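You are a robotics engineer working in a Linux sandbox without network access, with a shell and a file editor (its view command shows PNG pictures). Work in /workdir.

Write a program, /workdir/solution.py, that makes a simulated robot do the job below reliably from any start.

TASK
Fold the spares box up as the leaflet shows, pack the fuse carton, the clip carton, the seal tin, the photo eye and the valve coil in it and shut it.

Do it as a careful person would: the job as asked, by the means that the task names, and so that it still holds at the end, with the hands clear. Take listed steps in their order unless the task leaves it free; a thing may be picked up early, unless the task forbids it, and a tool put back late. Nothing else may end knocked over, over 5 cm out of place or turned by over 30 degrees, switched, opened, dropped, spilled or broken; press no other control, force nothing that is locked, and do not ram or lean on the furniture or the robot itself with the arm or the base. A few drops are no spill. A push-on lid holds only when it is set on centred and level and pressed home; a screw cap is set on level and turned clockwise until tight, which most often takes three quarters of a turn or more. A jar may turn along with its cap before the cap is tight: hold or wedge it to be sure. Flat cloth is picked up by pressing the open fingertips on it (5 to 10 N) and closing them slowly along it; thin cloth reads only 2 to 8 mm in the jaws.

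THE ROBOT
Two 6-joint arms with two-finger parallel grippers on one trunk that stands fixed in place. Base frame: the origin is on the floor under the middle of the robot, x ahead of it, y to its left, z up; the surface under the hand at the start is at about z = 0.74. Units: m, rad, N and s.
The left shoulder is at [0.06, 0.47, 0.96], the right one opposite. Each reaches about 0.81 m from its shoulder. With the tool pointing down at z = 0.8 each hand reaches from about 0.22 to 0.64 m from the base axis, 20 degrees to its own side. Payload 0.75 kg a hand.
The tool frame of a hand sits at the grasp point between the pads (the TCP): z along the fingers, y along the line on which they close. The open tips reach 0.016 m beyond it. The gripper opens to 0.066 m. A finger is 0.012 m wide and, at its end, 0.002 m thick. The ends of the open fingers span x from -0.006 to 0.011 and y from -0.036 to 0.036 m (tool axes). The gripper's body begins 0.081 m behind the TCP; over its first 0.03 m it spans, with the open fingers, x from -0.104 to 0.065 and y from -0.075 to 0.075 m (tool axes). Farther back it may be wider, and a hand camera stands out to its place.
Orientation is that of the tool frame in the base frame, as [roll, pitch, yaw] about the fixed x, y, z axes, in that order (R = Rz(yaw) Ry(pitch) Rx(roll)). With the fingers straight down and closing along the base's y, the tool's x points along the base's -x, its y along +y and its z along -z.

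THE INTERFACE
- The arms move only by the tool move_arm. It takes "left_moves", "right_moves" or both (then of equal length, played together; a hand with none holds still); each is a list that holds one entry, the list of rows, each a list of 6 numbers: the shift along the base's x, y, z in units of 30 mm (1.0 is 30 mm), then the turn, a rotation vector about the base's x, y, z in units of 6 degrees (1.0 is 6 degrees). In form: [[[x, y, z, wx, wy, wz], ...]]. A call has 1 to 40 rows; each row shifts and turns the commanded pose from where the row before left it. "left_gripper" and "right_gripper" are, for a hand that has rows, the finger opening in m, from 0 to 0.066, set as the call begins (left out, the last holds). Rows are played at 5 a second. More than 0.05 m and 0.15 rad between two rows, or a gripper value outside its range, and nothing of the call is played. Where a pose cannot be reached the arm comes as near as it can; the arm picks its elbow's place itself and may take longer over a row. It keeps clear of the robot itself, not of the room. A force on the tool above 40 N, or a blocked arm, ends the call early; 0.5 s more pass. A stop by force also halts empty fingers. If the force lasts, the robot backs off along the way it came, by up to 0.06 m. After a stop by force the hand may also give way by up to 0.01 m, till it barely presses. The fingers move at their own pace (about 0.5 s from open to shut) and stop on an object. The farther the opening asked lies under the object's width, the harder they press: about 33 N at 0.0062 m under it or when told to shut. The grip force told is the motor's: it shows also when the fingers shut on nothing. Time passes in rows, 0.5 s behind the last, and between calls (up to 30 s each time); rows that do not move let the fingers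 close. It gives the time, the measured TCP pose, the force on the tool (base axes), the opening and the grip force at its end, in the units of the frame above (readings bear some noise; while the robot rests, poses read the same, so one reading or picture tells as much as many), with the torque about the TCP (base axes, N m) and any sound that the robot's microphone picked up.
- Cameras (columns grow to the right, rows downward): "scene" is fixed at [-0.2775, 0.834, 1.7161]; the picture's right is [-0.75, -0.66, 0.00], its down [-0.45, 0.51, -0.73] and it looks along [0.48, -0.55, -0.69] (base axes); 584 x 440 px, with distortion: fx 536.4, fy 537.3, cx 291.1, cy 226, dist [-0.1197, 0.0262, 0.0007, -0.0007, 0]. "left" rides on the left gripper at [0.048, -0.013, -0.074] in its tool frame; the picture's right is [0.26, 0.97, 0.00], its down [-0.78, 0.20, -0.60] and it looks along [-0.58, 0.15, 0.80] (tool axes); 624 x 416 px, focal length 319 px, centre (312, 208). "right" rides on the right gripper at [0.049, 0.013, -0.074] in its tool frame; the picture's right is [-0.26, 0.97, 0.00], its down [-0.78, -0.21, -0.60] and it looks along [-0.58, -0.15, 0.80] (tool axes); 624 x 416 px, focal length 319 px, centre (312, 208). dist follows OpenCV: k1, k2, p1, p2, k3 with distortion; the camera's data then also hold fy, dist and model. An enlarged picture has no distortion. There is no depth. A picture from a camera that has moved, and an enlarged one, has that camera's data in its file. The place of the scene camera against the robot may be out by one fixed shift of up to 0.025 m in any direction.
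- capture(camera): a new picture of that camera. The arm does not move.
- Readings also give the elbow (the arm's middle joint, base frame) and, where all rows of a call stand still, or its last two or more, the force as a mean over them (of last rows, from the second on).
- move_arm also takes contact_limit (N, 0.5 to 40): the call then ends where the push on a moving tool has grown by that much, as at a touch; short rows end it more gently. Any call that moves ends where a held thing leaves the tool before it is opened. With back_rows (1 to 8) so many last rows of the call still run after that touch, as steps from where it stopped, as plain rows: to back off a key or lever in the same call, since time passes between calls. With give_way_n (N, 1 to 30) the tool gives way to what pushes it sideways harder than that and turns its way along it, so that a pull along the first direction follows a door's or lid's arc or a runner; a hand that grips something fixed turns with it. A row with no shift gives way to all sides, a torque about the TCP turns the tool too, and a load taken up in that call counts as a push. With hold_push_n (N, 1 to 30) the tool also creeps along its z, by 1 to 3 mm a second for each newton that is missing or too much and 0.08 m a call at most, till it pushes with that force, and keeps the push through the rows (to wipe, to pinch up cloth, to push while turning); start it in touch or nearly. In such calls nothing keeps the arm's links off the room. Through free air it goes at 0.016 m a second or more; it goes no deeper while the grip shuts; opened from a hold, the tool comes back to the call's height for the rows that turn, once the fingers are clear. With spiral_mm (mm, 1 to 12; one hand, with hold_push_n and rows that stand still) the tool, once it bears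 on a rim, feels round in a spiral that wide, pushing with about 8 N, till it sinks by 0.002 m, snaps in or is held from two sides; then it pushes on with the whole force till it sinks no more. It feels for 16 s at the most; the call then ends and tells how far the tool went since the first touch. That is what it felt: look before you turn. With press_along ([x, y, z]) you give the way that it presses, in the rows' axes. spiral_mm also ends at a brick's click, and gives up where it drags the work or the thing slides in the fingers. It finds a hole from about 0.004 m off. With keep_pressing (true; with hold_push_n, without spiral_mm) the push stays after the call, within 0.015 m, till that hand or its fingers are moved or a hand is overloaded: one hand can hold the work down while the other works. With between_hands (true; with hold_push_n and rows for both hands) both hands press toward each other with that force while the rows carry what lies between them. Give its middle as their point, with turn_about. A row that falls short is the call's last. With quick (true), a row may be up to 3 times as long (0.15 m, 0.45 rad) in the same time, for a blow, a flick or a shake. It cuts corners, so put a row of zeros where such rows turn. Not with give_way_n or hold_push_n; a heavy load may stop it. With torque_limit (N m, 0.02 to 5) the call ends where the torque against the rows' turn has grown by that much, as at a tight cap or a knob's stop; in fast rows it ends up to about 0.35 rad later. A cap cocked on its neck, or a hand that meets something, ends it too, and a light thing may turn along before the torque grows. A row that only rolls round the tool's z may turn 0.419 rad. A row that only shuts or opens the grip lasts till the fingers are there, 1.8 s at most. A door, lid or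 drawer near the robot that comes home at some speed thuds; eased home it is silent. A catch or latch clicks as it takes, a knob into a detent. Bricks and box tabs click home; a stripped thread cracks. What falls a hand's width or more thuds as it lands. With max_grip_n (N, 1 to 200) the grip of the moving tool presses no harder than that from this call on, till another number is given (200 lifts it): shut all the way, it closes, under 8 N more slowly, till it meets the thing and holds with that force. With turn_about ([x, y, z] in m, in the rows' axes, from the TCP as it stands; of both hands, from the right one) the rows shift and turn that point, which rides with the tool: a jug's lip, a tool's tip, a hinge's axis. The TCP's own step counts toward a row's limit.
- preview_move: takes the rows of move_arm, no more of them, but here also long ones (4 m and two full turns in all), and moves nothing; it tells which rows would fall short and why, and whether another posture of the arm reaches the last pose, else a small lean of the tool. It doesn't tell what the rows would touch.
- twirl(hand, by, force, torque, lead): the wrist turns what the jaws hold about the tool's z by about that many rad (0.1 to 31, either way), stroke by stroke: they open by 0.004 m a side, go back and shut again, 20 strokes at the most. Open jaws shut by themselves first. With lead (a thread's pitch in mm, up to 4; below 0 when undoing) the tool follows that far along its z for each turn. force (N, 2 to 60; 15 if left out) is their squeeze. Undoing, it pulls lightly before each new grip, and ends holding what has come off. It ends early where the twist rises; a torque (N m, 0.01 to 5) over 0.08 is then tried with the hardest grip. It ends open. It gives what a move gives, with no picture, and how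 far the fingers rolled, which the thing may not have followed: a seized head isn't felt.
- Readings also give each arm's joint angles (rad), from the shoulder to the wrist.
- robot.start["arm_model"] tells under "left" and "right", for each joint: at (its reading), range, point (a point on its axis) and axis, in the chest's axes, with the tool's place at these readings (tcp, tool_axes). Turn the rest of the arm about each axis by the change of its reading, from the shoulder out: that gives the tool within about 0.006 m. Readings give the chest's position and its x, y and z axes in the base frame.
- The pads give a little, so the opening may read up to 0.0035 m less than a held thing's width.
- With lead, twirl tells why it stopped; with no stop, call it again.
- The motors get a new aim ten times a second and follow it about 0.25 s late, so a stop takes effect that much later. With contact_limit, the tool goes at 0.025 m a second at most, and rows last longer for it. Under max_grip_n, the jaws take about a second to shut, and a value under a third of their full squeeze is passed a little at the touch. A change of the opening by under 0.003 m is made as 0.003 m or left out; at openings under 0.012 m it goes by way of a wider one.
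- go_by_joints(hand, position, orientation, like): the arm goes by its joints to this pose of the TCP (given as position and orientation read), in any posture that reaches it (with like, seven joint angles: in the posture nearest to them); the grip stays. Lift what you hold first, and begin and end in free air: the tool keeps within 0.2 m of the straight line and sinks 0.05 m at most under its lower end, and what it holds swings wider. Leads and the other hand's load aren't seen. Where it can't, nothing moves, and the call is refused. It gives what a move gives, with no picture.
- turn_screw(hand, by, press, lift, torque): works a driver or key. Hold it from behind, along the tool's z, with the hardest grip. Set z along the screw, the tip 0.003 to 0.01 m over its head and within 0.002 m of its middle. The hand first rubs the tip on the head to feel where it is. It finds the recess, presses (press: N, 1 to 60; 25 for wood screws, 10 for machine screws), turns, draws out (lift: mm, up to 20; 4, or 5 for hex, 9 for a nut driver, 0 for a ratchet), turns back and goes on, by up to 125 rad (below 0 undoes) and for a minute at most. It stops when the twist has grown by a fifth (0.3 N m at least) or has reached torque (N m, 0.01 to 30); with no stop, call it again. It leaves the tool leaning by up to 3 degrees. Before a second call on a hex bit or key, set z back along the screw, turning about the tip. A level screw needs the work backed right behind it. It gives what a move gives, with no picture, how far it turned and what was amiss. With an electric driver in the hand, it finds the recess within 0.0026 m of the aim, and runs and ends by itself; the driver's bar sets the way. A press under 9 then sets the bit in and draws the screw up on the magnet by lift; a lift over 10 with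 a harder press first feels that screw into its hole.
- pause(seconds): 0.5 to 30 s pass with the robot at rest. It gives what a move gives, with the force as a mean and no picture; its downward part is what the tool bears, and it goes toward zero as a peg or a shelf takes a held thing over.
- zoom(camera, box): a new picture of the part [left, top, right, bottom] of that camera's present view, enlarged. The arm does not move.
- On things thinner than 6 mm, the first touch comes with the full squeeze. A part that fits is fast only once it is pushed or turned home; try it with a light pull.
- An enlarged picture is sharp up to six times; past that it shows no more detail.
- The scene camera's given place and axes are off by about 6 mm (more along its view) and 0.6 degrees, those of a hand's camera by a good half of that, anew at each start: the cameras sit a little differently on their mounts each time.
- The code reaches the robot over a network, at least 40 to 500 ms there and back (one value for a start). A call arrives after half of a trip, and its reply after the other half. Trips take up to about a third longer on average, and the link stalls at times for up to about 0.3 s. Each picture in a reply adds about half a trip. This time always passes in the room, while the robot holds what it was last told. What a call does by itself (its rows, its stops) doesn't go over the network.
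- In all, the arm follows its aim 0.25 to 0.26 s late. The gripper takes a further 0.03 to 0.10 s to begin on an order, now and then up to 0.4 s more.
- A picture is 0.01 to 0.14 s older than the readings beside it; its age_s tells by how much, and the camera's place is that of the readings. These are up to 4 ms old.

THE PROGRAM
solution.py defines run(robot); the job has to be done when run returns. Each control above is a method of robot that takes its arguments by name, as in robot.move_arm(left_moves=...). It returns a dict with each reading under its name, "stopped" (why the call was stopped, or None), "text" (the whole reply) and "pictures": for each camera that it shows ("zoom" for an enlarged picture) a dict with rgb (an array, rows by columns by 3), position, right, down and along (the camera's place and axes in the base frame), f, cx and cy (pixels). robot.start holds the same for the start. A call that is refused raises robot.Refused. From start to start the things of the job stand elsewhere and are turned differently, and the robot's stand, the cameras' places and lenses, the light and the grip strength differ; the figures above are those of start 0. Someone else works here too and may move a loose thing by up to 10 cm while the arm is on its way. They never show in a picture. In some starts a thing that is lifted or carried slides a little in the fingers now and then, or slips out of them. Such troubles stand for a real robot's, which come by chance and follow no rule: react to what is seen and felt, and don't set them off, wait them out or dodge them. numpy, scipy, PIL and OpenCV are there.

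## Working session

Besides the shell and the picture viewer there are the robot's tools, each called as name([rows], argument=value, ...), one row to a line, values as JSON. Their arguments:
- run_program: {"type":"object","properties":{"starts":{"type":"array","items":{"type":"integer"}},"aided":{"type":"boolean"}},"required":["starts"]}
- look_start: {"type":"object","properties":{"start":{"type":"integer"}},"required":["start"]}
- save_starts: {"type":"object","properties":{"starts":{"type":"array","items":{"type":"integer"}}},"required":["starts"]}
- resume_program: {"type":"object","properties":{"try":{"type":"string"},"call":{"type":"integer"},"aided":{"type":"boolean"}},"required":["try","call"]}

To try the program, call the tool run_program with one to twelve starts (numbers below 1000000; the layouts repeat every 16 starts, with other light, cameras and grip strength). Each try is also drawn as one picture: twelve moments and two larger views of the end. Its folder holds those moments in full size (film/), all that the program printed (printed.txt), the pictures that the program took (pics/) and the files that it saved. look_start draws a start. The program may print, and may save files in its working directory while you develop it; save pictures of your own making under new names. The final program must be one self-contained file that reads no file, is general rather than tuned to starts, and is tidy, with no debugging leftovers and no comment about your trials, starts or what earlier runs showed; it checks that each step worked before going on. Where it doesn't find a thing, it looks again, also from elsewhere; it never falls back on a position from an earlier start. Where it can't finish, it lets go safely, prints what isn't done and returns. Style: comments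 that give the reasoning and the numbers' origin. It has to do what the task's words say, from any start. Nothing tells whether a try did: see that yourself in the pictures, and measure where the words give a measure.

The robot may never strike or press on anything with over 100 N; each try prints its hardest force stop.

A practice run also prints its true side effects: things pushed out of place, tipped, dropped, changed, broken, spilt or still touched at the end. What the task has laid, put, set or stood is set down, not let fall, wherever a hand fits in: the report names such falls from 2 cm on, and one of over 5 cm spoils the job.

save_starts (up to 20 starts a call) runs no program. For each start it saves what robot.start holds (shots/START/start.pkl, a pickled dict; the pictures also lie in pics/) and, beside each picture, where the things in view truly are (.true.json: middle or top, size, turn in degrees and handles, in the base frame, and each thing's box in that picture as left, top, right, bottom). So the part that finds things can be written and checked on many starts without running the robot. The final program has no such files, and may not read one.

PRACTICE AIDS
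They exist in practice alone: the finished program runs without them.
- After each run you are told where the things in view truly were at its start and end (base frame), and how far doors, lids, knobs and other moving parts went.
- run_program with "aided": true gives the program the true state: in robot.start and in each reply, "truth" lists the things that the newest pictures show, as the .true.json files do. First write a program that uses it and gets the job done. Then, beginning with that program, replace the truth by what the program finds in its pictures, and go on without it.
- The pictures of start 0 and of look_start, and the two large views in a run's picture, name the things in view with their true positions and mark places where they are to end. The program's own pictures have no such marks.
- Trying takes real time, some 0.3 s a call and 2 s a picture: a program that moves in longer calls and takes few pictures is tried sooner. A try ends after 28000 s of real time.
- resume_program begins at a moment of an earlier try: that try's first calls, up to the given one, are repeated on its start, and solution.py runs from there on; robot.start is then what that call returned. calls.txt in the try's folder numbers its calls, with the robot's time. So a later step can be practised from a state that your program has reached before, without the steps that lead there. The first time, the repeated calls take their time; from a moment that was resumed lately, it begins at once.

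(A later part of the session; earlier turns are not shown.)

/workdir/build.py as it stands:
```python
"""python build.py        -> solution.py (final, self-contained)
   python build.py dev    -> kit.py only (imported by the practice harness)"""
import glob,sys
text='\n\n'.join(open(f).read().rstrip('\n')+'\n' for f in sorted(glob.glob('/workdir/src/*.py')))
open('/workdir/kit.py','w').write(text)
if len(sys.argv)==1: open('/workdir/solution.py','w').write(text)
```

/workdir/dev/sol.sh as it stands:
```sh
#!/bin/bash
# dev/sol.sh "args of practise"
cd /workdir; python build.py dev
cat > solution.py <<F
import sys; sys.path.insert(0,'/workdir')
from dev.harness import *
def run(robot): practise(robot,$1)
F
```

View /tmp/b.png

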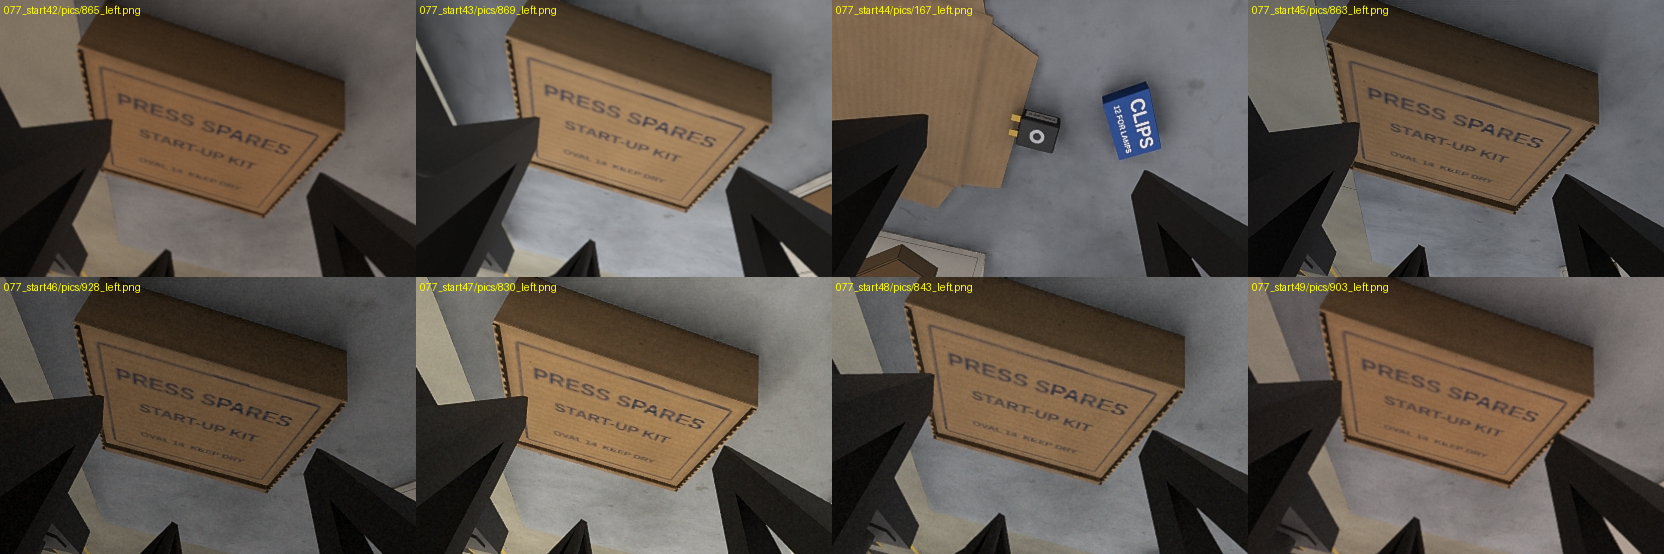

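View /tmp/a.png

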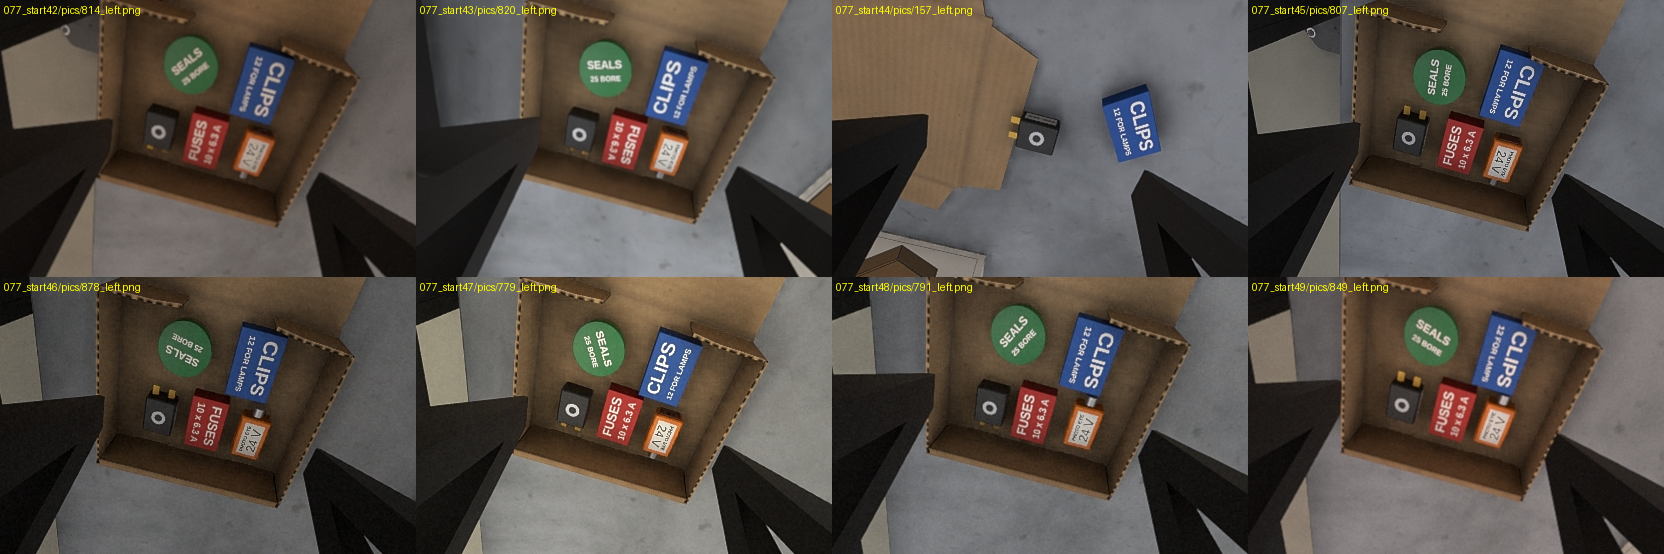

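```bash
cd /workdir && dev/sol.sh "scene=False,cap=260" && python dev/fake.py 12 | tail -3
```

```text
  !! 665 shut the lid shut_lid>withdraw box -5.8
real 15 s calls 0:61 1:82 2:47 3:37 4:26 5:15 6:25 7:15 8:78 9:41 10:38 11:37 12:15 13:22 14:24 15:23 16:21 17:23 18:39 19:7 total 676
sim 1262 s, cpu 15.6 s
```

run_program(starts=[50,51,52,53,54,55,56,57,58,59,60,44], aided=true)

```text
start 50: the program ran to its end; ended at 1890 s after 774 calls; force stops 0; side effects: none; picture: runs/078_start50/film.png
truly, at the start (base frame, m): spares box middle [0.397, -0.009, 0.741], turned 2.0 degrees; fuse carton middle [0.383, -0.287, 0.75], turned -97.0 degrees; spares box inside top [0.397, -0.008, 0.743], turned 2.0 degrees; clip carton middle [0.562, 0.375, 0.75], turned 79.0 degrees; seal tin middle [0.538, -0.311, 0.749], turned -177.0 degrees; photo eye middle [0.584, -0.224, 0.75], turned 178.0 degrees; valve coil middle [0.451, 0.382, 0.751], turned 46.0 degrees; spares box inner wall middle [0.404, -0.177, 0.741], turned to -0.0 degrees (shut 90.0, open 0.0); spares box wall top middle [0.403, -0.147, 0.741], turned to -0.0 degrees (shut 90.0, open 0.0); spares box front wall middle [0.402, -0.117, 0.741], turned to -0.0 degrees (shut 90.0, open 0.0); spares box left front ear middle [0.279, -0.122, 0.741], turned to -0.0 degrees (shut 90.0, open 0.0); spares box left back ear middle [0.27, 0.093, 0.741], turned to 0.0 degrees (shut 90.0, open 0.0); spares box right front ear middle [0.525, -0.111, 0.741], turned to -0.0 degrees (shut 90.0, open 0.0); spares box left lid wing middle [0.276, 0.2, 0.741], turned to 0.0 degrees (shut 90.0, open 0.0); spares box left side middle [0.274, -0.014, 0.741], turned to 0.0 degrees (shut 90.0, open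 0.0); spares box back wall middle [0.393, 0.099, 0.741], turned to -0.0 degrees (shut 90.0, open 0.0)
truly, at the end (base frame, m): spares box middle [0.369, -0.011, 0.741], turned 2.0 degrees; spares box wall top middle [0.372, -0.089, 0.794], turned to 91.7 degrees (shut 90.0, open 0.0); spares box front wall middle [0.372, -0.092, 0.768], turned to 89.5 degrees (shut 90.0, open 0.0); spares box inner wall middle [0.372, -0.085, 0.768], turned to 87.5 degrees (shut 90.0, open 0.0); spares box lid flap middle [0.372, -0.081, 0.769], turned to 86.4 degrees (shut 90.0, open 0.0); spares box back wall middle [0.366, 0.072, 0.768], turned to 87.7 degrees (shut 90.0, open 0.0); spares box left back ear middle [0.298, 0.065, 0.768], turned to 89.6 degrees (shut 90.0, open 0.0)
truly, parts that move: spares box inner wall turns from 90 (shut) to 0 (open) degrees: -0 at the start, -0.1 to 110 on the way, 87.5 at the end; spares box wall top turns from 90 (shut) to 0 (open) degrees: -0 at the start, -0.1 to 98.2 on the way, 91.7 at the end; spares box front wall turns from 90 (shut) to 0 (open) degrees: -0 at the start, -0.1 to 90.7 on the way, 89.5 at the end; spares box left front ear turns from 90 (shut) to 0 (open) degrees: -0 at the start, -45.1 to 152.3 on the way, 89.6 at the end; spares box left back ear turns from 90 (shut) to 0 (open) degrees: 0 at the start, -45.1 to 151.9 on the way, 89.6 at the end; spares box right front ear turns from 90 (shut) to 0 (open) degrees: -0 at the start, -30 to 153.2 on the way, 89.6 at the end; spares box left lid wing turns from 90 (shut) to 0 (open) degrees: 0 at the start, 0 to 158.6 on the way, 89.6 at the end; spares box left side turns from 90 (shut) to 0 (open) degrees: 0 at the start, 0 to 151 on the way, 89.5 at the end
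real 2311 s calls 0:61 1:94 2:53 3:42 4:29 5:17 6:27 7:18 8:93 9:46 10:47 11:40 12:19 13:26 14:29 15:26 16:25 17:24 18:41 19:7 total 764

start 51: the program ran to its end; ended at 1846 s after 829 calls; force stops 0; side effects: none; picture: runs/078_start51/film.png
truly, at the start (base frame, m): spares box middle [0.371, 0.032, 0.741], turned -3.0 degrees; fuse carton middle [0.254, -0.302, 0.75], turned 14.0 degrees; spares box inside top [0.371, 0.034, 0.743], turned -3.0 degrees; clip carton middle [0.547, 0.413, 0.75], turned -56.0 degrees; seal tin middle [0.543, -0.212, 0.749], turned 110.0 degrees; photo eye middle [0.42, -0.261, 0.75], turned -46.0 degrees; valve coil middle [0.414, 0.388, 0.751], turned -31.0 degrees; spares box lid middle [0.383, 0.243, 0.741], turned to 0.0 degrees (shut 90.0, open 0.0); spares box right lid wing middle [0.495, 0.241, 0.741], turned to 0.0 degrees (shut 90.0, open 0.0); spares box lid flap middle [0.388, 0.342, 0.741], turned to 0.0 degrees (shut 90.0, open 0.0); spares box back wall middle [0.377, 0.14, 0.741], turned to -0.0 degrees (shut 90.0, open 0.0); spares box right back ear middle [0.5, 0.133, 0.741], turned to 0.0 degrees (shut 90.0, open 0.0); spares box left lid wing middle [0.27, 0.253, 0.741], turned to 0.0 degrees (shut 90.0, open 0.0); spares box left back ear middle [0.254, 0.146, 0.741], turned to 0.0 degrees (shut 90.0, open 0.0); spares box inner wall middle [0.362, -0.135, 0.741], turned to -0.0 degrees (shut 90.0, open 0.0); spares box wall top middle [0.364, -0.106, 0.741], turned to -0.0 degrees (shut 90.0, open 0.0)
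truly, at the end (base frame, m): spares box middle [0.371, -0.006, 0.741], turned 2.0 degrees; spares box wall top middle [0.373, -0.084, 0.794], turned to 94.7 degrees (shut 90.0, open 0.0); spares box left front ear middle [0.306, -0.086, 0.768], turned to 89.6 degrees (shut 90.0, open 0.0); spares box front wall middle [0.373, -0.087, 0.768], turned to 89.5 degrees (shut 90.0, open 0.0); spares box inner wall middle [0.373, -0.08, 0.768], turned to 84.6 degrees (shut 90.0, open 0.0); spares box back wall middle [0.368, 0.077, 0.768], turned to 87.7 degrees (shut 90.0, open 0.0); spares box lid flap middle [0.373, -0.076, 0.769], turned to 86.2 degrees (shut 90.0, open 0.0)
truly, parts that move: spares box lid turns from 90 (shut) to 0 (open) degrees: 0 at the start, -0.6 to 93.6 on the way, 93.6 at the end; spares box right lid wing turns from 90 (shut) to 0 (open) degrees: 0 at the start, 0 to 160.4 on the way, 94.4 at the end; spares box lid flap turns from 90 (shut) to 0 (open) degrees: 0 at the start, 0 to 124.6 on the way, 86.2 at the end; spares box back wall turns from 90 (shut) to 0 (open) degrees: -0 at the start, -0.9 to 90.5 on the way, 87.7 at the end; spares box right back ear turns from 90 (shut) to 0 (open) degrees: 0 at the start, -60.5 to 152.7 on the way, 89.5 at the end; spares box left lid wing turns from 90 (shut) to 0 (open) degrees: 0 at the start, 0 to 157.5 on the way, 90.3 at the end; spares box left back ear turns from 90 (shut) to 0 (open) degrees: 0 at the start, -48.6 to 150.8 on the way, 89.5 at the end; spares box inner wall turns from 90 (shut) to 0 (open) degrees: -0 at the start, -0.1 to 111.3 on the way, 84.6 at the end
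real 2239 s calls 0:61 1:108 2:55 3:44 4:28 5:20 6:39 7:20 8:98 9:53 10:52 11:34 12:17 13:26 14:27 15:27 16:38 17:24 18:40 19:8 total 819

start 52: the program ran to its end; ended at 1917 s after 931 calls; force stops 0; side effects: none; picture: runs/078_start52/film.png
truly, at the start (base frame, m): spares box middle [0.411, 0.049, 0.741], turned -155.0 degrees; fuse carton middle [0.3, -0.329, 0.75], turned -172.0 degrees; spares box inside top [0.412, 0.048, 0.743], turned -155.0 degrees; clip carton middle [0.599, 0.202, 0.75], turned -163.0 degrees; seal tin middle [0.333, -0.481, 0.749], turned 68.0 degrees; photo eye middle [0.373, -0.324, 0.75], turned 76.0 degrees; valve coil middle [0.391, 0.302, 0.751], turned -29.0 degrees; spares box right side middle [0.299, -0.002, 0.741], turned to 0.0 degrees (shut 90.0, open 0.0); spares box right front ear middle [0.254, 0.095, 0.741], turned to -0.0 degrees (shut 90.0, open 0.0); spares box right lid wing middle [0.399, -0.193, 0.741], turned to 0.0 degrees (shut 90.0, open 0.0); spares box front wall middle [0.366, 0.148, 0.741], turned to -0.0 degrees (shut 90.0, open 0.0); spares box wall top middle [0.353, 0.175, 0.741], turned to -0.0 degrees (shut 90.0, open 0.0); spares box right back ear middle [0.345, -0.1, 0.741], turned to 0.0 degrees (shut 90.0, open 0.0); spares box inner wall middle [0.341, 0.201, 0.741], turned to -0.0 degrees (shut 90.0, open 0.0); spares box lid middle [0.5, -0.142, 0.741], turned to 0.0 degrees (shut 90.0, open 0.0); spares box back wall middle [0.457, -0.049, 0.741], turned to -0.0 degrees (shut 90.0, open 0.0)
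truly, at the end (base frame, m): spares box middle [0.37, 0.007, 0.741], turned 179.0 degrees; fuse carton middle [0.37, -0.033, 0.753], turned 88.0 degrees; spares box inside top [0.369, 0.005, 0.743], turned 179.0 degrees; clip carton middle [0.403, 0.034, 0.753], turned 88.0 degrees; seal tin middle [0.339, 0.036, 0.752], turned 151.0 degrees; photo eye middle [0.417, -0.035, 0.753], turned -91.0 degrees; valve coil middle [0.32, -0.03, 0.754], turned 89.0 degrees; spares box wall top middle [0.371, 0.085, 0.795], turned to 83.9 degrees (shut 90.0, open 0.0); spares box front wall middle [0.371, 0.089, 0.768], turned to 89.5 degrees (shut 90.0, open 0.0); spares box inner wall middle [0.371, 0.082, 0.769], turned to 95.3 degrees (shut 90.0, open 0.0); spares box lid flap middle [0.371, 0.078, 0.771], turned to 88.9 degrees (shut 90.0, open 0.0); spares box back wall middle [0.368, -0.075, 0.768], turned to 89.3 degrees (shut 90.0, open 0.0); spares box right back ear middle [0.301, -0.07, 0.768], turned to 89.6 degrees (shut 90.0, open 0.0); spares box left back ear middle [0.435, -0.073, 0.768], turned to 89.6 degrees (shut 90.0, open 0.0)
truly, parts that move: spares box right side turns from 90 (shut) to 0 (open) degrees: 0 at the start, 0 to 157.6 on the way, 90.3 at the end; spares box right front ear turns from 90 (shut) to 0 (open) degrees: -0 at the start, -67.7 to 151.8 on the way, 89.6 at the end; spares box right lid wing turns from 90 (shut) to 0 (open) degrees: 0 at the start, 0 to 153.7 on the way, 89.7 at the end; spares box front wall turns from 90 (shut) to 0 (open) degrees: -0 at the start, -0.1 to 90.8 on the way, 89.5 at the end; spares box wall top turns from 90 (shut) to 0 (open) degrees: -0 at the start, -0.6 to 98.5 on the way, 83.9 at the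 end; spares box right back ear turns from 90 (shut) to 0 (open) degrees: 0 at the start, -67.7 to 151.3 on the way, 89.6 at the end; spares box inner wall turns from 90 (shut) to 0 (open) degrees: -0 at the start, -0.1 to 109.9 on the way, 95.3 at the end; spares box lid turns from 90 (shut) to 0 (open) degrees: 0 at the start, -0.6 to 91.1 on the way, 91.1 at the end
real 2302 s calls 0:60 1:121 2:107 3:52 4:28 5:23 6:27 7:16 8:112 9:49 10:46 11:39 12:17 13:27 14:29 15:52 16:26 17:36 18:44 19:10 total 921

start 53: the program ran to its end; ended at 1899 s after 846 calls; force stops 0; side effects: none; picture: runs/078_start53/film.png
truly, at the start (base frame, m): spares box middle [0.407, 0.008, 0.741], turned -8.0 degrees; fuse carton middle [0.41, -0.337, 0.75], turned -142.0 degrees; spares box inside top [0.407, 0.01, 0.743], turned -8.0 degrees; clip carton middle [0.362, 0.38, 0.75], turned 63.0 degrees; seal tin middle [0.274, -0.244, 0.749], turned 174.0 degrees; photo eye middle [0.494, -0.239, 0.75], turned 113.0 degrees; valve coil middle [0.474, 0.422, 0.751], turned 74.0 degrees; spares box left back ear middle [0.3, 0.131, 0.741], turned to 0.0 degrees (shut 90.0, open 0.0); spares box back wall middle [0.421, 0.115, 0.741], turned to -0.0 degrees (shut 90.0, open 0.0); spares box left side middle [0.285, 0.024, 0.741], turned to 0.0 degrees (shut 90.0, open 0.0); spares box left lid wing middle [0.324, 0.236, 0.741], turned to 0.0 degrees (shut 90.0, open 0.0); spares box lid middle [0.435, 0.217, 0.741], turned to 0.0 degrees (shut 90.0, open 0.0); spares box inner wall middle [0.384, -0.158, 0.741], turned to -0.0 degrees (shut 90.0, open 0.0); spares box left front ear middle [0.271, -0.082, 0.741], turned to -0.0 degrees (shut 90.0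, open 0.0); spares box wall top middle [0.388, -0.129, 0.741], turned to -0.0 degrees (shut 90.0, open 0.0); spares box right back ear middle [0.543, 0.098, 0.741], turned to 0.0 degrees (shut 90.0, open 0.0)
truly, at the end (base frame, m): spares box middle [0.367, -0.004, 0.741], turned 2.0 degrees; spares box wall top middle [0.37, -0.083, 0.794], turned to 90.8 degrees (shut 90.0, open 0.0); spares box front wall middle [0.37, -0.086, 0.768], turned to 89.5 degrees (shut 90.0, open 0.0); spares box inner wall middle [0.369, -0.079, 0.768], turned to 88.4 degrees (shut 90.0, open 0.0); spares box lid flap middle [0.369, -0.075, 0.77], turned to 86.6 degrees (shut 90.0, open 0.0); spares box back wall middle [0.365, 0.078, 0.768], turned to 87.7 degrees (shut 90.0, open 0.0); spares box left back ear middle [0.298, 0.072, 0.768], turned to 89.5 degrees (shut 90.0, open 0.0)
truly, parts that move: spares box left back ear turns from 90 (shut) to 0 (open) degrees: 0 at the start, -37.7 to 152.3 on the way, 89.5 at the end; spares box back wall turns from 90 (shut) to 0 (open) degrees: -0 at the start, -1.3 to 90.5 on the way, 87.7 at the end; spares box left side turns from 90 (shut) to 0 (open) degrees: 0 at the start, 0 to 149.2 on the way, 89.5 at the end; spares box left lid wing turns from 90 (shut) to 0 (open) degrees: 0 at the start, 0 to 158.6 on the way, 91 at the end; spares box lid turns from 90 (shut) to 0 (open) degrees: 0 at the start, -0.9 to 93.2 on the way, 93.2 at the end; spares box inner wall turns from 90 (shut) to 0 (open) degrees: -0 at the start, -0.1 to 110 on the way, 88.4 at the end; spares box left front ear turns from 90 (shut) to 0 (open) degrees: -0 at the start, -37.8 to 152 on the way, 89.6 at the end; spares box wall top turns from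 90 (shut) to 0 (open) degrees: -0 at the start, -0.5 to 98.5 on the way, 90.8 at the end
real 2293 s calls 0:60 1:109 2:72 3:60 4:25 5:18 6:25 7:16 8:115 9:46 10:51 11:43 12:16 13:24 14:29 15:29 16:24 17:25 18:42 19:7 total 836

start 54: the program ran to its end; ended at 1571 s after 849 calls; force stops 0; side effects: clip carton was let fall 4 cm into its place; picture: runs/078_start54/film.png
truly, at the start (base frame, m): spares box middle [0.365, -0.115, 0.741], turned 5.0 degrees; fuse carton middle [0.4, -0.461, 0.75], turned -78.0 degrees; spares box inside top [0.365, -0.114, 0.743], turned 5.0 degrees; clip carton middle [0.567, 0.248, 0.75], turned -36.0 degrees; seal tin middle [0.503, -0.483, 0.749], turned -149.0 degrees; photo eye middle [0.551, -0.218, 0.75], turned -134.0 degrees; valve coil middle [0.404, 0.331, 0.751], turned 119.0 degrees; spares box front wall middle [0.376, -0.223, 0.741], turned to -0.0 degrees (shut 90.0, open 0.0); spares box wall top middle [0.379, -0.253, 0.741], turned to -0.0 degrees (shut 90.0, open 0.0); spares box inner wall middle [0.381, -0.282, 0.741], turned to -0.0 degrees (shut 90.0, open 0.0); spares box left front ear middle [0.253, -0.234, 0.741], turned to -0.0 degrees (shut 90.0, open 0.0); spares box left side middle [0.243, -0.127, 0.741], turned to 0.0 degrees (shut 90.0, open 0.0); spares box right front ear middle [0.498, -0.211, 0.741], turned to -0.0 degrees (shut 90.0, open 0.0); spares box left back ear middle [0.233, -0.02, 0.741], turned to 0.0 degrees (shut 90.0, open 0.0); spares box back wall middle [0.355, -0.008, 0.741], turned to -0.0 degrees (shut 90.0, open 0.0); spares box left lid wing middle [0.233, 0.088, 0.741], turned to 0.0 degrees (shut 90.0, open 0.0)
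truly, at the end (base frame, m): spares box middle [0.366, -0.003, 0.741], turned 2.0 degrees; fuse carton middle [0.365, -0.031, 0.753], turned -88.0 degrees; spares box inside top [0.366, -0.001, 0.743], turned 2.0 degrees; clip carton middle [0.456, 0.279, 0.776], turned -176.0 degrees; seal tin middle [0.503, -0.483, 0.749], turned -149.0 degrees; photo eye middle [0.388, -0.371, 0.75], turned -180.0 degrees; valve coil middle [0.395, 0.429, 0.751], turned 29.0 degrees; spares box lid flap middle [0.358, 0.293, 0.762], turned to 68.1 degrees (shut 90.0, open 0.0); spares box left lid wing middle [0.27, 0.21, 0.762], turned to 93.2 degrees (shut 90.0, open 0.0); spares box lid middle [0.361, 0.209, 0.742], turned to -0.0 degrees (shut 90.0, open 0.0); spares box right lid wing middle [0.451, 0.214, 0.762], turned to 92.9 degrees (shut 90.0, open 0.0); spares box wall top middle [0.368, -0.081, 0.795], turned to 79.8 degrees (shut 90.0, open 0.0); spares box back wall middle [0.363, 0.106, 0.742], turned to 0.0 degrees (shut 90.0, open 0.0); spares box front wall middle [0.368, -0.084, 0.768], turned to 89.6 degrees (shut 90.0, open 0.0); spares box inner wall middle [0.368, -0.077, 0.77], turned to 99.3 degrees (shut 90.0, open 0.0); spares box left back ear middle [0.297, 0.074, 0.768], turned to 89.6 degrees (shut 90.0, open 0.0)
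truly, parts that move: spares box front wall turns from 90 (shut) to 0 (open) degrees: -0 at the start, -0.1 to 90.9 on the way, 89.6 at the end; spares box wall top turns from 90 (shut) to 0 (open) degrees: -0 at the start, -0.5 to 98.1 on the way, 79.8 at the end; spares box inner wall turns from 90 (shut) to 0 (open) degrees: -0 at the start, -0.1 to 112.2 on the way, 99.3 at the end; spares box left front ear turns from 90 (shut) to 0 (open) degrees: -0 at the start, -73.9 to 152.7 on the way, 89.6 at the end; spares box left side turns from 90 (shut) to 0 (open) degrees: 0 at the start, 0 to 159.6 on the way, 90 at the end; spares box right front ear turns from 90 (shut) to 0 (open) degrees: -0 at the start, -23.5 to 153 on the way, 89.6 at the end; spares box left back ear turns from 90 (shut) to 0 (open) degrees: 0 at the start, -73.9 to 152.1 on the way, 89.6 at the end; spares box back wall turns from 90 (shut) to 0 (open) degrees: -0 at the start, -0.9 to 0.5 on the way, 0 at the end
FAILED 14 pack the clip carton the clip carton is not to be found
real 1863 s calls 0:62 1:85 2:61 3:53 4:28 5:16 6:25 7:21 8:94 9:45 10:52 11:40 12:33 13:28 total 845

start 55: the program ran to its end; ended at 1198 s after 679 calls; force stops 0; side effects: none; picture: runs/078_start55/film.png
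truly, at the start (base frame, m): spares box middle [0.433, -0.065, 0.741], turned 9.0 degrees; fuse carton middle [0.679, -0.224, 0.75], turned 23.0 degrees; spares box inside top [0.432, -0.063, 0.743], turned 9.0 degrees; clip carton middle [0.382, 0.374, 0.75], turned -86.0 degrees; seal tin middle [0.428, -0.314, 0.749], turned -85.0 degrees; photo eye middle [0.288, -0.346, 0.75], turned -147.0 degrees; valve coil middle [0.285, 0.306, 0.751], turned 171.0 degrees; spares box left front ear middle [0.328, -0.19, 0.741], turned to -0.0 degrees (shut 90.0, open 0.0); spares box front wall middle [0.45, -0.172, 0.741], turned to -0.0 degrees (shut 90.0, open 0.0); spares box wall top middle [0.455, -0.201, 0.741], turned to -0.0 degrees (shut 90.0, open 0.0); spares box inner wall middle [0.459, -0.23, 0.741], turned to -0.0 degrees (shut 90.0, open 0.0); spares box left side middle [0.311, -0.084, 0.741], turned to 0.0 degrees (shut 90.0, open 0.0); spares box left lid wing middle [0.287, 0.129, 0.741], turned to 0.0 degrees (shut 90.0, open 0.0); spares box left back ear middle [0.294, 0.022, 0.741], turned to 0.0 degrees (shut 90.0, open 0.0); spares box right front ear middle [0.571, -0.151, 0.741], turned to -0.0 degrees (shut 90.0, open 0.0); spares box lid middle [0.399, 0.144, 0.741], turned to 0.0 degrees (shut 90.0, open 0.0)
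truly, at the end (base frame, m): spares box middle [0.373, -0.15, 0.742], turned -8.0 degrees; fuse carton middle [0.679, -0.224, 0.75], turned 23.0 degrees; spares box inside top [0.373, -0.148, 0.743], turned -8.0 degrees; clip carton middle [0.401, 0.431, 0.75], turned -150.0 degrees; seal tin middle [0.4, -0.37, 0.749], turned -99.0 degrees; photo eye middle [0.288, -0.346, 0.75], turned -147.0 degrees; valve coil middle [0.482, 0.429, 0.751], turned -151.0 degrees; spares box wall top middle [0.357, -0.263, 0.787], turned to 40.8 degrees (shut 90.0, open 0.0); spares box inner wall middle [0.36, -0.239, 0.8], turned to 64.9 degrees (shut 90.0, open 0.0); spares box front wall middle [0.359, -0.247, 0.763], turned to 52.1 degrees (shut 90.0, open 0.0); spares box left front ear middle [0.294, -0.219, 0.769], turned to 88.4 degrees (shut 90.0, open 0.0); spares box right front ear middle [0.43, -0.238, 0.769], turned to 88.4 degrees (shut 90.0, open 0.0); spares box left side middle [0.276, -0.136, 0.768], turned to 87.6 degrees (shut 90.0, open 0.0); spares box right side middle [0.47, -0.163, 0.768], turned to 87.3 degrees (shut 90.0, open 0.0); spares box lid flap middle [0.416, 0.157, 0.742], turned to 0.2 degrees (shut 90.0, open 0.0); spares box left back ear middle [0.316, -0.062, 0.769], turned to 88.7 degrees (shut 90.0, open 0.0)
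truly, parts that move: spares box left front ear turns from 90 (shut) to 0 (open) degrees: -0 at the start, -33 to 151.2 on the way, 88.4 at the end; spares box front wall turns from 90 (shut) to 0 (open) degrees: -0 at the start, -0.1 to 90.6 on the way, 52.1 at the end; spares box wall top turns from 90 (shut) to 0 (open) degrees: -0 at the start, -0.3 to 98.4 on the way, 40.8 at the end; spares box inner wall turns from 90 (shut) to 0 (open) degrees: -0 at the start, -0.2 to 119.4 on the way, 64.9 at the end; spares box left side turns from 90 (shut) to 0 (open) degrees: 0 at the start, 0 to 148 on the way, 87.6 at the end; spares box left lid wing turns from 90 (shut) to 0 (open) degrees: 0 at the start, 0 to 0.3 on the way, 0.3 at the end; spares box left back ear turns from 90 (shut) to 0 (open) degrees: 0 at the start, -32.9 to 151.4 on the way, 88.7 at the end; spares box right front ear turns from 90 (shut) to 0 (open) degrees: -0 at the start, -27 to 152.2 on the way, 88.4 at the end
CRASH 8 raise and lock the front wall ^^^^^^^^^^^^
  File "/workdir/kit.py", line 466, in play
    stopped = self.order(orders, grip or {}, options)
  File "/workdir/kit.py", line 445, in order
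    stopped = self.send(poses, grip, options)
  File "/workdir/dev/harness.py", line 97, in send
    r=_send(b,*a)
  File "/workdir/kit.py", line 431, in send
    stopped = self.note(self.robot.move_arm(**moves, **widths, **options))['stopped']
                        ~~~~~~~~~~~~~~~~~~~^^^^^^^^^^^^^^^^^^^^^^^^^^^^^^
  File "/workdir/dev/harness.py", line 12, in g
    if S['n']>S.get('cap',1e9): S['cap']=1e9; raise RuntimeError('call cap')
                                              ^^^^^^^^^^^^^^^^^^^^^^^^^^^^^^
RuntimeError: call cap

real 1603 s calls 0:61 1:96 2:94 3:45 4:31 5:19 6:43 7:18 total 668

start 56: the program ran to its end; ended at 2011 s after 978 calls; force stops 0; side effects: none; picture: runs/078_start56/film.png
truly, at the start (base frame, m): spares box middle [0.398, -0.128, 0.741], turned 33.0 degrees; fuse carton middle [0.519, -0.382, 0.75], turned -179.0 degrees; spares box inside top [0.397, -0.127, 0.743], turned 33.0 degrees; clip carton middle [0.431, 0.3, 0.75], turned -23.0 degrees; seal tin middle [0.404, -0.389, 0.749], turned 163.0 degrees; photo eye middle [0.282, -0.557, 0.75], turned -131.0 degrees; valve coil middle [0.247, 0.211, 0.751], turned 90.0 degrees; spares box left front ear middle [0.353, -0.285, 0.741], turned to -0.0 degrees (shut 90.0, open 0.0); spares box inner wall middle [0.489, -0.269, 0.741], turned to -0.0 degrees (shut 90.0, open 0.0); spares box wall top middle [0.473, -0.244, 0.741], turned to -0.0 degrees (shut 90.0, open 0.0); spares box front wall middle [0.457, -0.219, 0.741], turned to -0.0 degrees (shut 90.0, open 0.0); spares box lid middle [0.284, 0.05, 0.741], turned to 0.0 degrees (shut 90.0, open 0.0); spares box back wall middle [0.34, -0.037, 0.741], turned to -0.0 degrees (shut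 90.0, open 0.0); spares box left lid wing middle [0.188, -0.008, 0.741], turned to 0.0 degrees (shut 90.0, open 0.0); spares box left back ear middle [0.237, -0.104, 0.741], turned to 0.0 degrees (shut 90.0, open 0.0); spares box left side middle [0.295, -0.195, 0.741], turned to 0.0 degrees (shut 90.0, open 0.0)
truly, at the end (base frame, m): spares box middle [0.377, -0.002, 0.741], turned 2.0 degrees; spares box wall top middle [0.38, -0.081, 0.795], turned to 90.5 degrees (shut 90.0, open 0.0); spares box front wall middle [0.38, -0.084, 0.768], turned to 89.5 degrees (shut 90.0, open 0.0); spares box inner wall middle [0.38, -0.077, 0.768], turned to 88.7 degrees (shut 90.0, open 0.0); spares box lid flap middle [0.38, -0.073, 0.77], turned to 88.8 degrees (shut 90.0, open 0.0); spares box back wall middle [0.374, 0.079, 0.768], turned to 89.6 degrees (shut 90.0, open 0.0); spares box left back ear middle [0.306, 0.073, 0.768], turned to 89.6 degrees (shut 90.0, open 0.0)
truly, parts that move: spares box left front ear turns from 90 (shut) to 0 (open) degrees: -0 at the start, -27.9 to 152.1 on the way, 89.6 at the end; spares box inner wall turns from 90 (shut) to 0 (open) degrees: -0 at the start, -0.2 to 108.7 on the way, 88.7 at the end; spares box wall top turns from 90 (shut) to 0 (open) degrees: -0 at the start, -0.2 to 98.3 on the way, 90.5 at the end; spares box front wall turns from 90 (shut) to 0 (open) degrees: -0 at the start, -0.1 to 90.6 on the way, 89.5 at the end; spares box lid turns from 90 (shut) to 0 (open) degrees: 0 at the start, -0.7 to 91.3 on the way, 91.3 at the end; spares box back wall turns from 90 (shut) to 0 (open) degrees: -0 at the start, -1 to 90.5 on the way, 89.6 at the end; spares box left lid wing turns from 90 (shut) to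 0 (open) degrees: 0 at the start, 0 to 154.5 on the way, 90.2 at the end; spares box left back ear turns from 90 (shut) to 0 (open) degrees: 0 at the start, -27.9 to 151.3 on the way, 89.6 at the end
real 2438 s calls 0:61 1:163 2:129 3:39 4:26 5:19 6:26 7:18 8:117 9:45 10:70 11:37 12:34 13:24 14:29 15:25 16:22 17:36 18:41 19:7 total 968

start 57: the program ran to its end; ended at 1944 s after 852 calls; force stops 0; side effects: none; picture: runs/078_start57/film.png
truly, at the start (base frame, m): spares box middle [0.331, -0.058, 0.741], turned -3.0 degrees; fuse carton middle [0.321, -0.367, 0.75], turned -157.0 degrees; spares box inside top [0.331, -0.056, 0.743], turned -3.0 degrees; clip carton middle [0.256, 0.324, 0.75], turned 84.0 degrees; seal tin middle [0.398, -0.429, 0.749], turned -11.0 degrees; photo eye middle [0.453, -0.286, 0.75], turned 78.0 degrees; valve coil middle [0.35, 0.328, 0.751], turned 132.0 degrees; spares box back wall middle [0.336, 0.05, 0.741], turned to -0.0 degrees (shut 90.0, open 0.0); spares box lid middle [0.341, 0.153, 0.741], turned to 0.0 degrees (shut 90.0, open 0.0); spares box inner wall middle [0.322, -0.225, 0.741], turned to -0.0 degrees (shut 90.0, open 0.0); spares box wall top middle [0.324, -0.196, 0.741], turned to -0.0 degrees (shut 90.0, open 0.0); spares box front wall middle [0.325, -0.166, 0.741], turned to -0.0 degrees (shut 90.0, open 0.0); spares box right front ear middle [0.448, -0.171, 0.741], turned to -0.0 degrees (shut 90.0, open 0.0); spares box right back ear middle [0.459, 0.043, 0.741], turned to 0.0 degrees (shut 90.0, open 0.0); spares box right lid wing middle [0.454, 0.151, 0.741], turned to 0.0 degrees (shut 90.0, open 0.0); spares box left lid wing middle [0.229, 0.162, 0.741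], turned to 0.0 degrees (shut 90.0, open 0.0)
truly, at the end (base frame, m): spares box middle [0.376, -0.026, 0.741], turned 0.0 degrees; spares box wall top middle [0.376, -0.104, 0.794], turned to 94.8 degrees (shut 90.0, open 0.0); spares box left front ear middle [0.309, -0.104, 0.768], turned to 89.6 degrees (shut 90.0, open 0.0); spares box front wall middle [0.376, -0.107, 0.768], turned to 89.5 degrees (shut 90.0, open 0.0); spares box inner wall middle [0.376, -0.1, 0.768], turned to 84.4 degrees (shut 90.0, open 0.0); spares box lid flap middle [0.376, -0.096, 0.768], turned to 85.9 degrees (shut 90.0, open 0.0); spares box left back ear middle [0.309, 0.053, 0.768], turned to 89.6 degrees (shut 90.0, open 0.0); spares box back wall middle [0.376, 0.057, 0.768], turned to 87.7 degrees (shut 90.0, open 0.0); spares box lid middle [0.376, -0.018, 0.792], turned to 93.9 degrees (shut 90.0, open 0.0); spares box left side middle [0.28, -0.026, 0.768], turned to 89.8 degrees (shut 90.0, open 0.0); spares box left lid wing middle [0.284, -0.021, 0.772], turned to 89.4 degrees (shut 90.0, open 0.0)
truly, parts that move: spares box back wall turns from 90 (shut) to 0 (open) degrees: -0 at the start, -0.6 to 90.5 on the way, 87.7 at the end; spares box lid turns from 90 (shut) to 0 (open) degrees: 0 at the start, -0.8 to 93.9 on the way, 93.9 at the end; spares box inner wall turns from 90 (shut) to 0 (open) degrees: -0 at the start, -0.1 to 110 on the way, 84.4 at the end; spares box wall top turns from 90 (shut) to 0 (open) degrees: -0 at the start, -0.2 to 98.2 on the way, 94.8 at the end; spares box front wall turns from 90 (shut) to 0 (open) degrees: -0 at the start, -0.1 to 90.5 on the way, 89.5 at the end; spares box right front ear turns from 90 (shut) to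 0 (open) degrees: -0 at the start, -38.9 to 152.8 on the way, 89.6 at the end; spares box right back ear turns from 90 (shut) to 0 (open) degrees: 0 at the start, -38.9 to 151.3 on the way, 89.5 at the end; spares box right lid wing turns from 90 (shut) to 0 (open) degrees: 0 at the start, 0 to 164.2 on the way, 95.2 at the end
real 2424 s calls 0:61 1:87 2:56 3:42 4:26 5:20 6:46 7:19 8:99 9:52 10:55 11:40 12:16 13:28 14:31 15:28 16:26 17:30 18:71 19:9 total 842

start 58: the program ran to its end; ended at 1820 s after 792 calls; force stops 0; side effects: none; picture: runs/078_start58/film.png
truly, at the start (base frame, m): spares box middle [0.478, 0.029, 0.741], turned -17.0 degrees; fuse carton middle [0.65, -0.275, 0.75], turned 112.0 degrees; spares box inside top [0.479, 0.031, 0.743], turned -17.0 degrees; clip carton middle [0.358, 0.508, 0.75], turned -137.0 degrees; seal tin middle [0.653, -0.134, 0.749], turned 9.0 degrees; photo eye middle [0.448, -0.248, 0.75], turned -25.0 degrees; valve coil middle [0.51, 0.444, 0.751], turned -155.0 degrees; spares box left back ear middle [0.392, 0.168, 0.741], turned to 0.0 degrees (shut 90.0, open 0.0); spares box left side middle [0.36, 0.066, 0.741], turned to 0.0 degrees (shut 90.0, open 0.0); spares box left lid wing middle [0.434, 0.267, 0.741], turned to 0.0 degrees (shut 90.0, open 0.0); spares box left front ear middle [0.329, -0.037, 0.741], turned to -0.0 degrees (shut 90.0, open 0.0); spares box back wall middle [0.51, 0.133, 0.741], turned to -0.0 degrees (shut 90.0, open 0.0); spares box lid middle [0.54, 0.231, 0.741], turned to 0.0 degrees (shut 90.0, open 0.0); spares box front wall middle [0.446, -0.074, 0.741], turned to -0.0 degrees (shut 90.0, open 0.0); spares box wall top middle [0.437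, -0.103, 0.741], turned to -0.0 degrees (shut 90.0, open 0.0); spares box inner wall middle [0.429, -0.131, 0.741], turned to -0.0 degrees (shut 90.0, open 0.0)
truly, at the end (base frame, m): spares box middle [0.37, -0.007, 0.741], turned 1.0 degrees; spares box wall top middle [0.371, -0.085, 0.795], turned to 82.8 degrees (shut 90.0, open 0.0); spares box left front ear middle [0.304, -0.086, 0.768], turned to 89.6 degrees (shut 90.0, open 0.0); spares box front wall middle [0.371, -0.089, 0.768], turned to 89.5 degrees (shut 90.0, open 0.0); spares box lid flap middle [0.371, -0.077, 0.777], turned to 88.6 degrees (shut 90.0, open 0.0); spares box inner wall middle [0.371, -0.081, 0.769], turned to 96.4 degrees (shut 90.0, open 0.0); spares box back wall middle [0.368, 0.076, 0.768], turned to 87.5 degrees (shut 90.0, open 0.0); spares box left back ear middle [0.301, 0.07, 0.768], turned to 89.4 degrees (shut 90.0, open 0.0)
truly, parts that move: spares box left back ear turns from 90 (shut) to 0 (open) degrees: 0 at the start, -44.2 to 151.5 on the way, 89.4 at the end; spares box left side turns from 90 (shut) to 0 (open) degrees: 0 at the start, 0 to 150.8 on the way, 89.3 at the end; spares box left lid wing turns from 90 (shut) to 0 (open) degrees: 0 at the start, 0 to 153.2 on the way, 90.3 at the end; spares box left front ear turns from 90 (shut) to 0 (open) degrees: -0 at the start, -44.3 to 152 on the way, 89.6 at the end; spares box back wall turns from 90 (shut) to 0 (open) degrees: -0 at the start, -1.1 to 90.5 on the way, 87.5 at the end; spares box lid turns from 90 (shut) to 0 (open) degrees: 0 at the start, -0.8 to 90.9 on the way, 90.9 at the end; spares box front wall turns from 90 (shut) to 0 (open) degrees: -0 at the start, -0.1 to 90.6 on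 the way, 89.5 at the end; spares box wall top turns from 90 (shut) to 0 (open) degrees: -0 at the start, -0.3 to 98.3 on the way, 82.8 at the end
real 2208 s calls 0:60 1:45 2:69 3:44 4:53 5:19 6:26 7:16 8:105 9:46 10:52 11:45 12:16 13:33 14:28 15:31 16:23 17:23 18:40 19:8 total 782

start 59: the program ran to its end; ended at 1668 s after 812 calls; force stops 0; side effects: none; picture: runs/078_start59/film.png
truly, at the start (base frame, m): spares box middle [0.346, -0.123, 0.741], turned -7.0 degrees; fuse carton middle [0.276, -0.375, 0.75], turned 173.0 degrees; spares box inside top [0.346, -0.121, 0.743], turned -7.0 degrees; clip carton middle [0.503, 0.367, 0.75], turned 153.0 degrees; seal tin middle [0.36, -0.444, 0.749], turned 49.0 degrees; photo eye middle [0.474, -0.428, 0.75], turned -69.0 degrees; valve coil middle [0.455, 0.28, 0.751], turned -75.0 degrees; spares box left lid wing middle [0.262, 0.104, 0.741], turned to 0.0 degrees (shut 90.0, open 0.0); spares box left back ear middle [0.238, -0.001, 0.741], turned to 0.0 degrees (shut 90.0, open 0.0); spares box lid middle [0.373, 0.087, 0.741], turned to 0.0 degrees (shut 90.0, open 0.0); spares box back wall middle [0.36, -0.016, 0.741], turned to -0.0 degrees (shut 90.0, open 0.0); spares box right front ear middle [0.455, -0.245, 0.741], turned to -0.0 degrees (shut 90.0, open 0.0); spares box left side middle [0.224, -0.108, 0.741], turned to 0.0 degrees (shut 90.0, open 0.0); spares box lid flap middle [0.385, 0.184, 0.741], turned to 0.0 degrees (shut 90.0, open 0.0); spares box inner wall middle [0.325, -0.289, 0.741], turned to -0.0 degrees (shut 90.0, open 0.0); spares box wall top middle [0.329, -0.26, 0.741], turned to -0.0 degrees (shut 90.0, open 0.0)
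truly, at the end (base frame, m): spares box middle [0.369, -0.01, 0.741], turned -2.0 degrees; spares box wall top middle [0.367, -0.088, 0.795], turned to 87.5 degrees (shut 90.0, open 0.0); spares box front wall middle [0.367, -0.092, 0.768], turned to 89.5 degrees (shut 90.0, open 0.0); spares box back wall middle [0.372, 0.073, 0.768], turned to 87.8 degrees (shut 90.0, open 0.0); spares box inner wall middle [0.367, -0.084, 0.769], turned to 91.7 degrees (shut 90.0, open 0.0)
truly, parts that move: spares box left lid wing turns from 90 (shut) to 0 (open) degrees: 0 at the start, 0 to 154.5 on the way, 89.6 at the end; spares box left back ear turns from 90 (shut) to 0 (open) degrees: 0 at the start, -53.9 to 151.4 on the way, 89.6 at the end; spares box lid turns from 90 (shut) to 0 (open) degrees: 0 at the start, -0.8 to 93.8 on the way, 93.8 at the end; spares box back wall turns from 90 (shut) to 0 (open) degrees: -0 at the start, -1.3 to 90.5 on the way, 87.8 at the end; spares box right front ear turns from 90 (shut) to 0 (open) degrees: -0 at the start, -54.9 to 152.8 on the way, 89.6 at the end; spares box left side turns from 90 (shut) to 0 (open) degrees: 0 at the start, 0 to 153.4 on the way, 89.8 at the end; spares box lid flap turns from 90 (shut) to 0 (open) degrees: 0 at the start, 0 to 124.5 on the way, 86 at the end; spares box inner wall turns from 90 (shut) to 0 (open) degrees: -0 at the start, -0.1 to 110.7 on the way, 91.7 at the end
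real 2091 s calls 0:62 1:59 2:56 3:56 4:25 5:19 6:28 7:18 8:140 9:45 10:57 11:41 12:19 13:27 14:24 15:24 16:23 17:32 18:40 19:7 total 802

start 60: the program ran to its end; ended at 1629 s after 799 calls; force stops 0; side effects: none; picture: runs/078_start60/film.png
truly, at the start (base frame, m): spares box middle [0.377, -0.006, 0.741], turned -10.0 degrees; fuse carton middle [0.377, -0.385, 0.75], turned 145.0 degrees; spares box inside top [0.377, -0.004, 0.743], turned -10.0 degrees; clip carton middle [0.519, 0.39, 0.75], turned 68.0 degrees; seal tin middle [0.392, -0.298, 0.749], turned 28.0 degrees; photo eye middle [0.292, -0.258, 0.75], turned -175.0 degrees; valve coil middle [0.422, 0.34, 0.751], turned -94.0 degrees; spares box inner wall middle [0.349, -0.171, 0.741], turned to 0.0 degrees (shut 90.0, open 0.0); spares box wall top middle [0.354, -0.142, 0.741], turned to 0.0 degrees (shut 90.0, open 0.0); spares box front wall middle [0.359, -0.113, 0.741], turned to 0.0 degrees (shut 90.0, open 0.0); spares box right front ear middle [0.48, -0.132, 0.741], turned to -0.0 degrees (shut 90.0, open 0.0); spares box back wall middle [0.394, 0.101, 0.741], turned to 0.0 degrees (shut 90.0, open 0.0); spares box left front ear middle [0.238, -0.092, 0.741], turned to 0.0 degrees (shut 90.0, open 0.0); spares box left back ear middle [0.273, 0.12, 0.741], turned to 0.0 degrees (shut 90.0, open 0.0); spares box left side middle [0.255, 0.014, 0.741], turned to 0.0 degrees (shut 90.0, open 0.0); spares box lid middle [0.411, 0.202, 0.741], turned to -0.0 degrees (shut 90.0, open 0.0)
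truly, at the end (base frame, m): spares box middle [0.372, -0.011, 0.741], turned -2.0 degrees; spares box wall top middle [0.37, -0.089, 0.794], turned to 90.9 degrees (shut 90.0, open 0.0); spares box front wall middle [0.37, -0.093, 0.768], turned to 89.5 degrees (shut 90.0, open 0.0); spares box inner wall middle [0.37, -0.085, 0.768], turned to 88.3 degrees (shut 90.0, open 0.0); spares box left back ear middle [0.307, 0.069, 0.768], turned to 89.7 degrees (shut 90.0, open 0.0); spares box back wall middle [0.374, 0.072, 0.768], turned to 87.7 degrees (shut 90.0, open 0.0)
truly, parts that move: spares box inner wall turns from 90 (shut) to 0 (open) degrees: 0 at the start, 0 to 109.9 on the way, 88.3 at the end; spares box wall top turns from 90 (shut) to 0 (open) degrees: 0 at the start, 0 to 97.8 on the way, 90.9 at the end; spares box front wall turns from 90 (shut) to 0 (open) degrees: 0 at the start, -0.1 to 90.6 on the way, 89.5 at the end; spares box right front ear turns from 90 (shut) to 0 (open) degrees: -0 at the start, -29.1 to 153.1 on the way, 89.6 at the end; spares box back wall turns from 90 (shut) to 0 (open) degrees: 0 at the start, -1 to 90.5 on the way, 87.7 at the end; spares box left front ear turns from 90 (shut) to 0 (open) degrees: 0 at the start, -61.1 to 151.2 on the way, 89.6 at the end; spares box left back ear turns from 90 (shut) to 0 (open) degrees: 0 at the start, -61 to 151.5 on the way, 89.7 at the end; spares box left side turns from 90 (shut) to 0 (open) degrees: 0 at the start, 0 to 155.6 on the way, 89.9 at the end
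real 2026 s calls 0:61 1:99 2:65 3:42 4:27 5:18 6:29 7:16 8:106 9:47 10:46 11:39 12:16 13:25 14:28 15:24 16:27 17:27 18:40 19:7 total 789

start 44: the program ran to its end; ended at 2044 s after 833 calls; force stops 0; side effects: none; picture: runs/078_start44/film.png
truly, at the start (base frame, m): spares box middle [0.377, -0.006, 0.741], turned -10.0 degrees; fuse carton middle [0.377, -0.385, 0.75], turned 145.0 degrees; spares box inside top [0.377, -0.004, 0.743], turned -10.0 degrees; clip carton middle [0.519, 0.39, 0.75], turned 68.0 degrees; seal tin middle [0.392, -0.298, 0.749], turned 28.0 degrees; photo eye middle [0.292, -0.258, 0.75], turned -175.0 degrees; valve coil middle [0.422, 0.34, 0.751], turned -94.0 degrees; spares box back wall middle [0.394, 0.101, 0.741], turned to 0.0 degrees (shut 90.0, open 0.0); spares box left back ear middle [0.273, 0.12, 0.741], turned to 0.0 degrees (shut 90.0, open 0.0); spares box inner wall middle [0.349, -0.171, 0.741], turned to 0.0 degrees (shut 90.0, open 0.0); spares box wall top middle [0.354, -0.142, 0.741], turned to 0.0 degrees (shut 90.0, open 0.0); spares box left side middle [0.255, 0.014, 0.741], turned to 0.0 degrees (shut 90.0, open 0.0); spares box front wall middle [0.359, -0.113, 0.741], turned to 0.0 degrees (shut 90.0, open 0.0); spares box lid middle [0.411, 0.202, 0.741], turned to -0.0 degrees (shut 90.0, open 0.0); spares box left lid wing middle [0.301, 0.224, 0.741], turned to 0.0 degrees (shut 90.0, open 0.0); spares box right front ear middle [0.48, -0.132, 0.741], turned to -0.0 degrees (shut 90.0, open 0.0)
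truly, at the end (base frame, m): spares box middle [0.368, -0.008, 0.741], turned 2.0 degrees; spares box wall top middle [0.37, -0.087, 0.795], turned to 88.8 degrees (shut 90.0, open 0.0); spares box front wall middle [0.37, -0.09, 0.768], turned to 89.5 degrees (shut 90.0, open 0.0); spares box inner wall middle [0.37, -0.083, 0.769], turned to 90.4 degrees (shut 90.0, open 0.0); spares box back wall middle [0.365, 0.074, 0.768], turned to 87.7 degrees (shut 90.0, open 0.0); spares box left back ear middle [0.298, 0.068, 0.768], turned to 89.7 degrees (shut 90.0, open 0.0)
truly, parts that move: spares box back wall turns from 90 (shut) to 0 (open) degrees: 0 at the start, -1.4 to 90.5 on the way, 87.7 at the end; spares box left back ear turns from 90 (shut) to 0 (open) degrees: 0 at the start, -27.9 to 152.2 on the way, 89.7 at the end; spares box inner wall turns from 90 (shut) to 0 (open) degrees: 0 at the start, -0.1 to 110.2 on the way, 90.4 at the end; spares box wall top turns from 90 (shut) to 0 (open) degrees: 0 at the start, 0 to 97.2 on the way, 88.8 at the end; spares box left side turns from 90 (shut) to 0 (open) degrees: 0 at the start, 0 to 146.7 on the way, 89.9 at the end; spares box front wall turns from 90 (shut) to 0 (open) degrees: 0 at the start, -0.1 to 90.7 on the way, 89.5 at the end; spares box lid turns from 90 (shut) to 0 (open) degrees: -0 at the start, -0.6 to 93.7 on the way, 93.7 at the end; spares box left lid wing turns from 90 (shut) to 0 (open) degrees: 0 at the start, 0 to 155.7 on the way, 89.3 at the end
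real 2426 s calls 0:61 1:133 2:64 3:58 4:26 5:19 6:28 7:17 8:93 9:50 10:44 11:40 12:17 13:26 14:24 15:28 16:25 17:23 18:39 19:8 total 823
```

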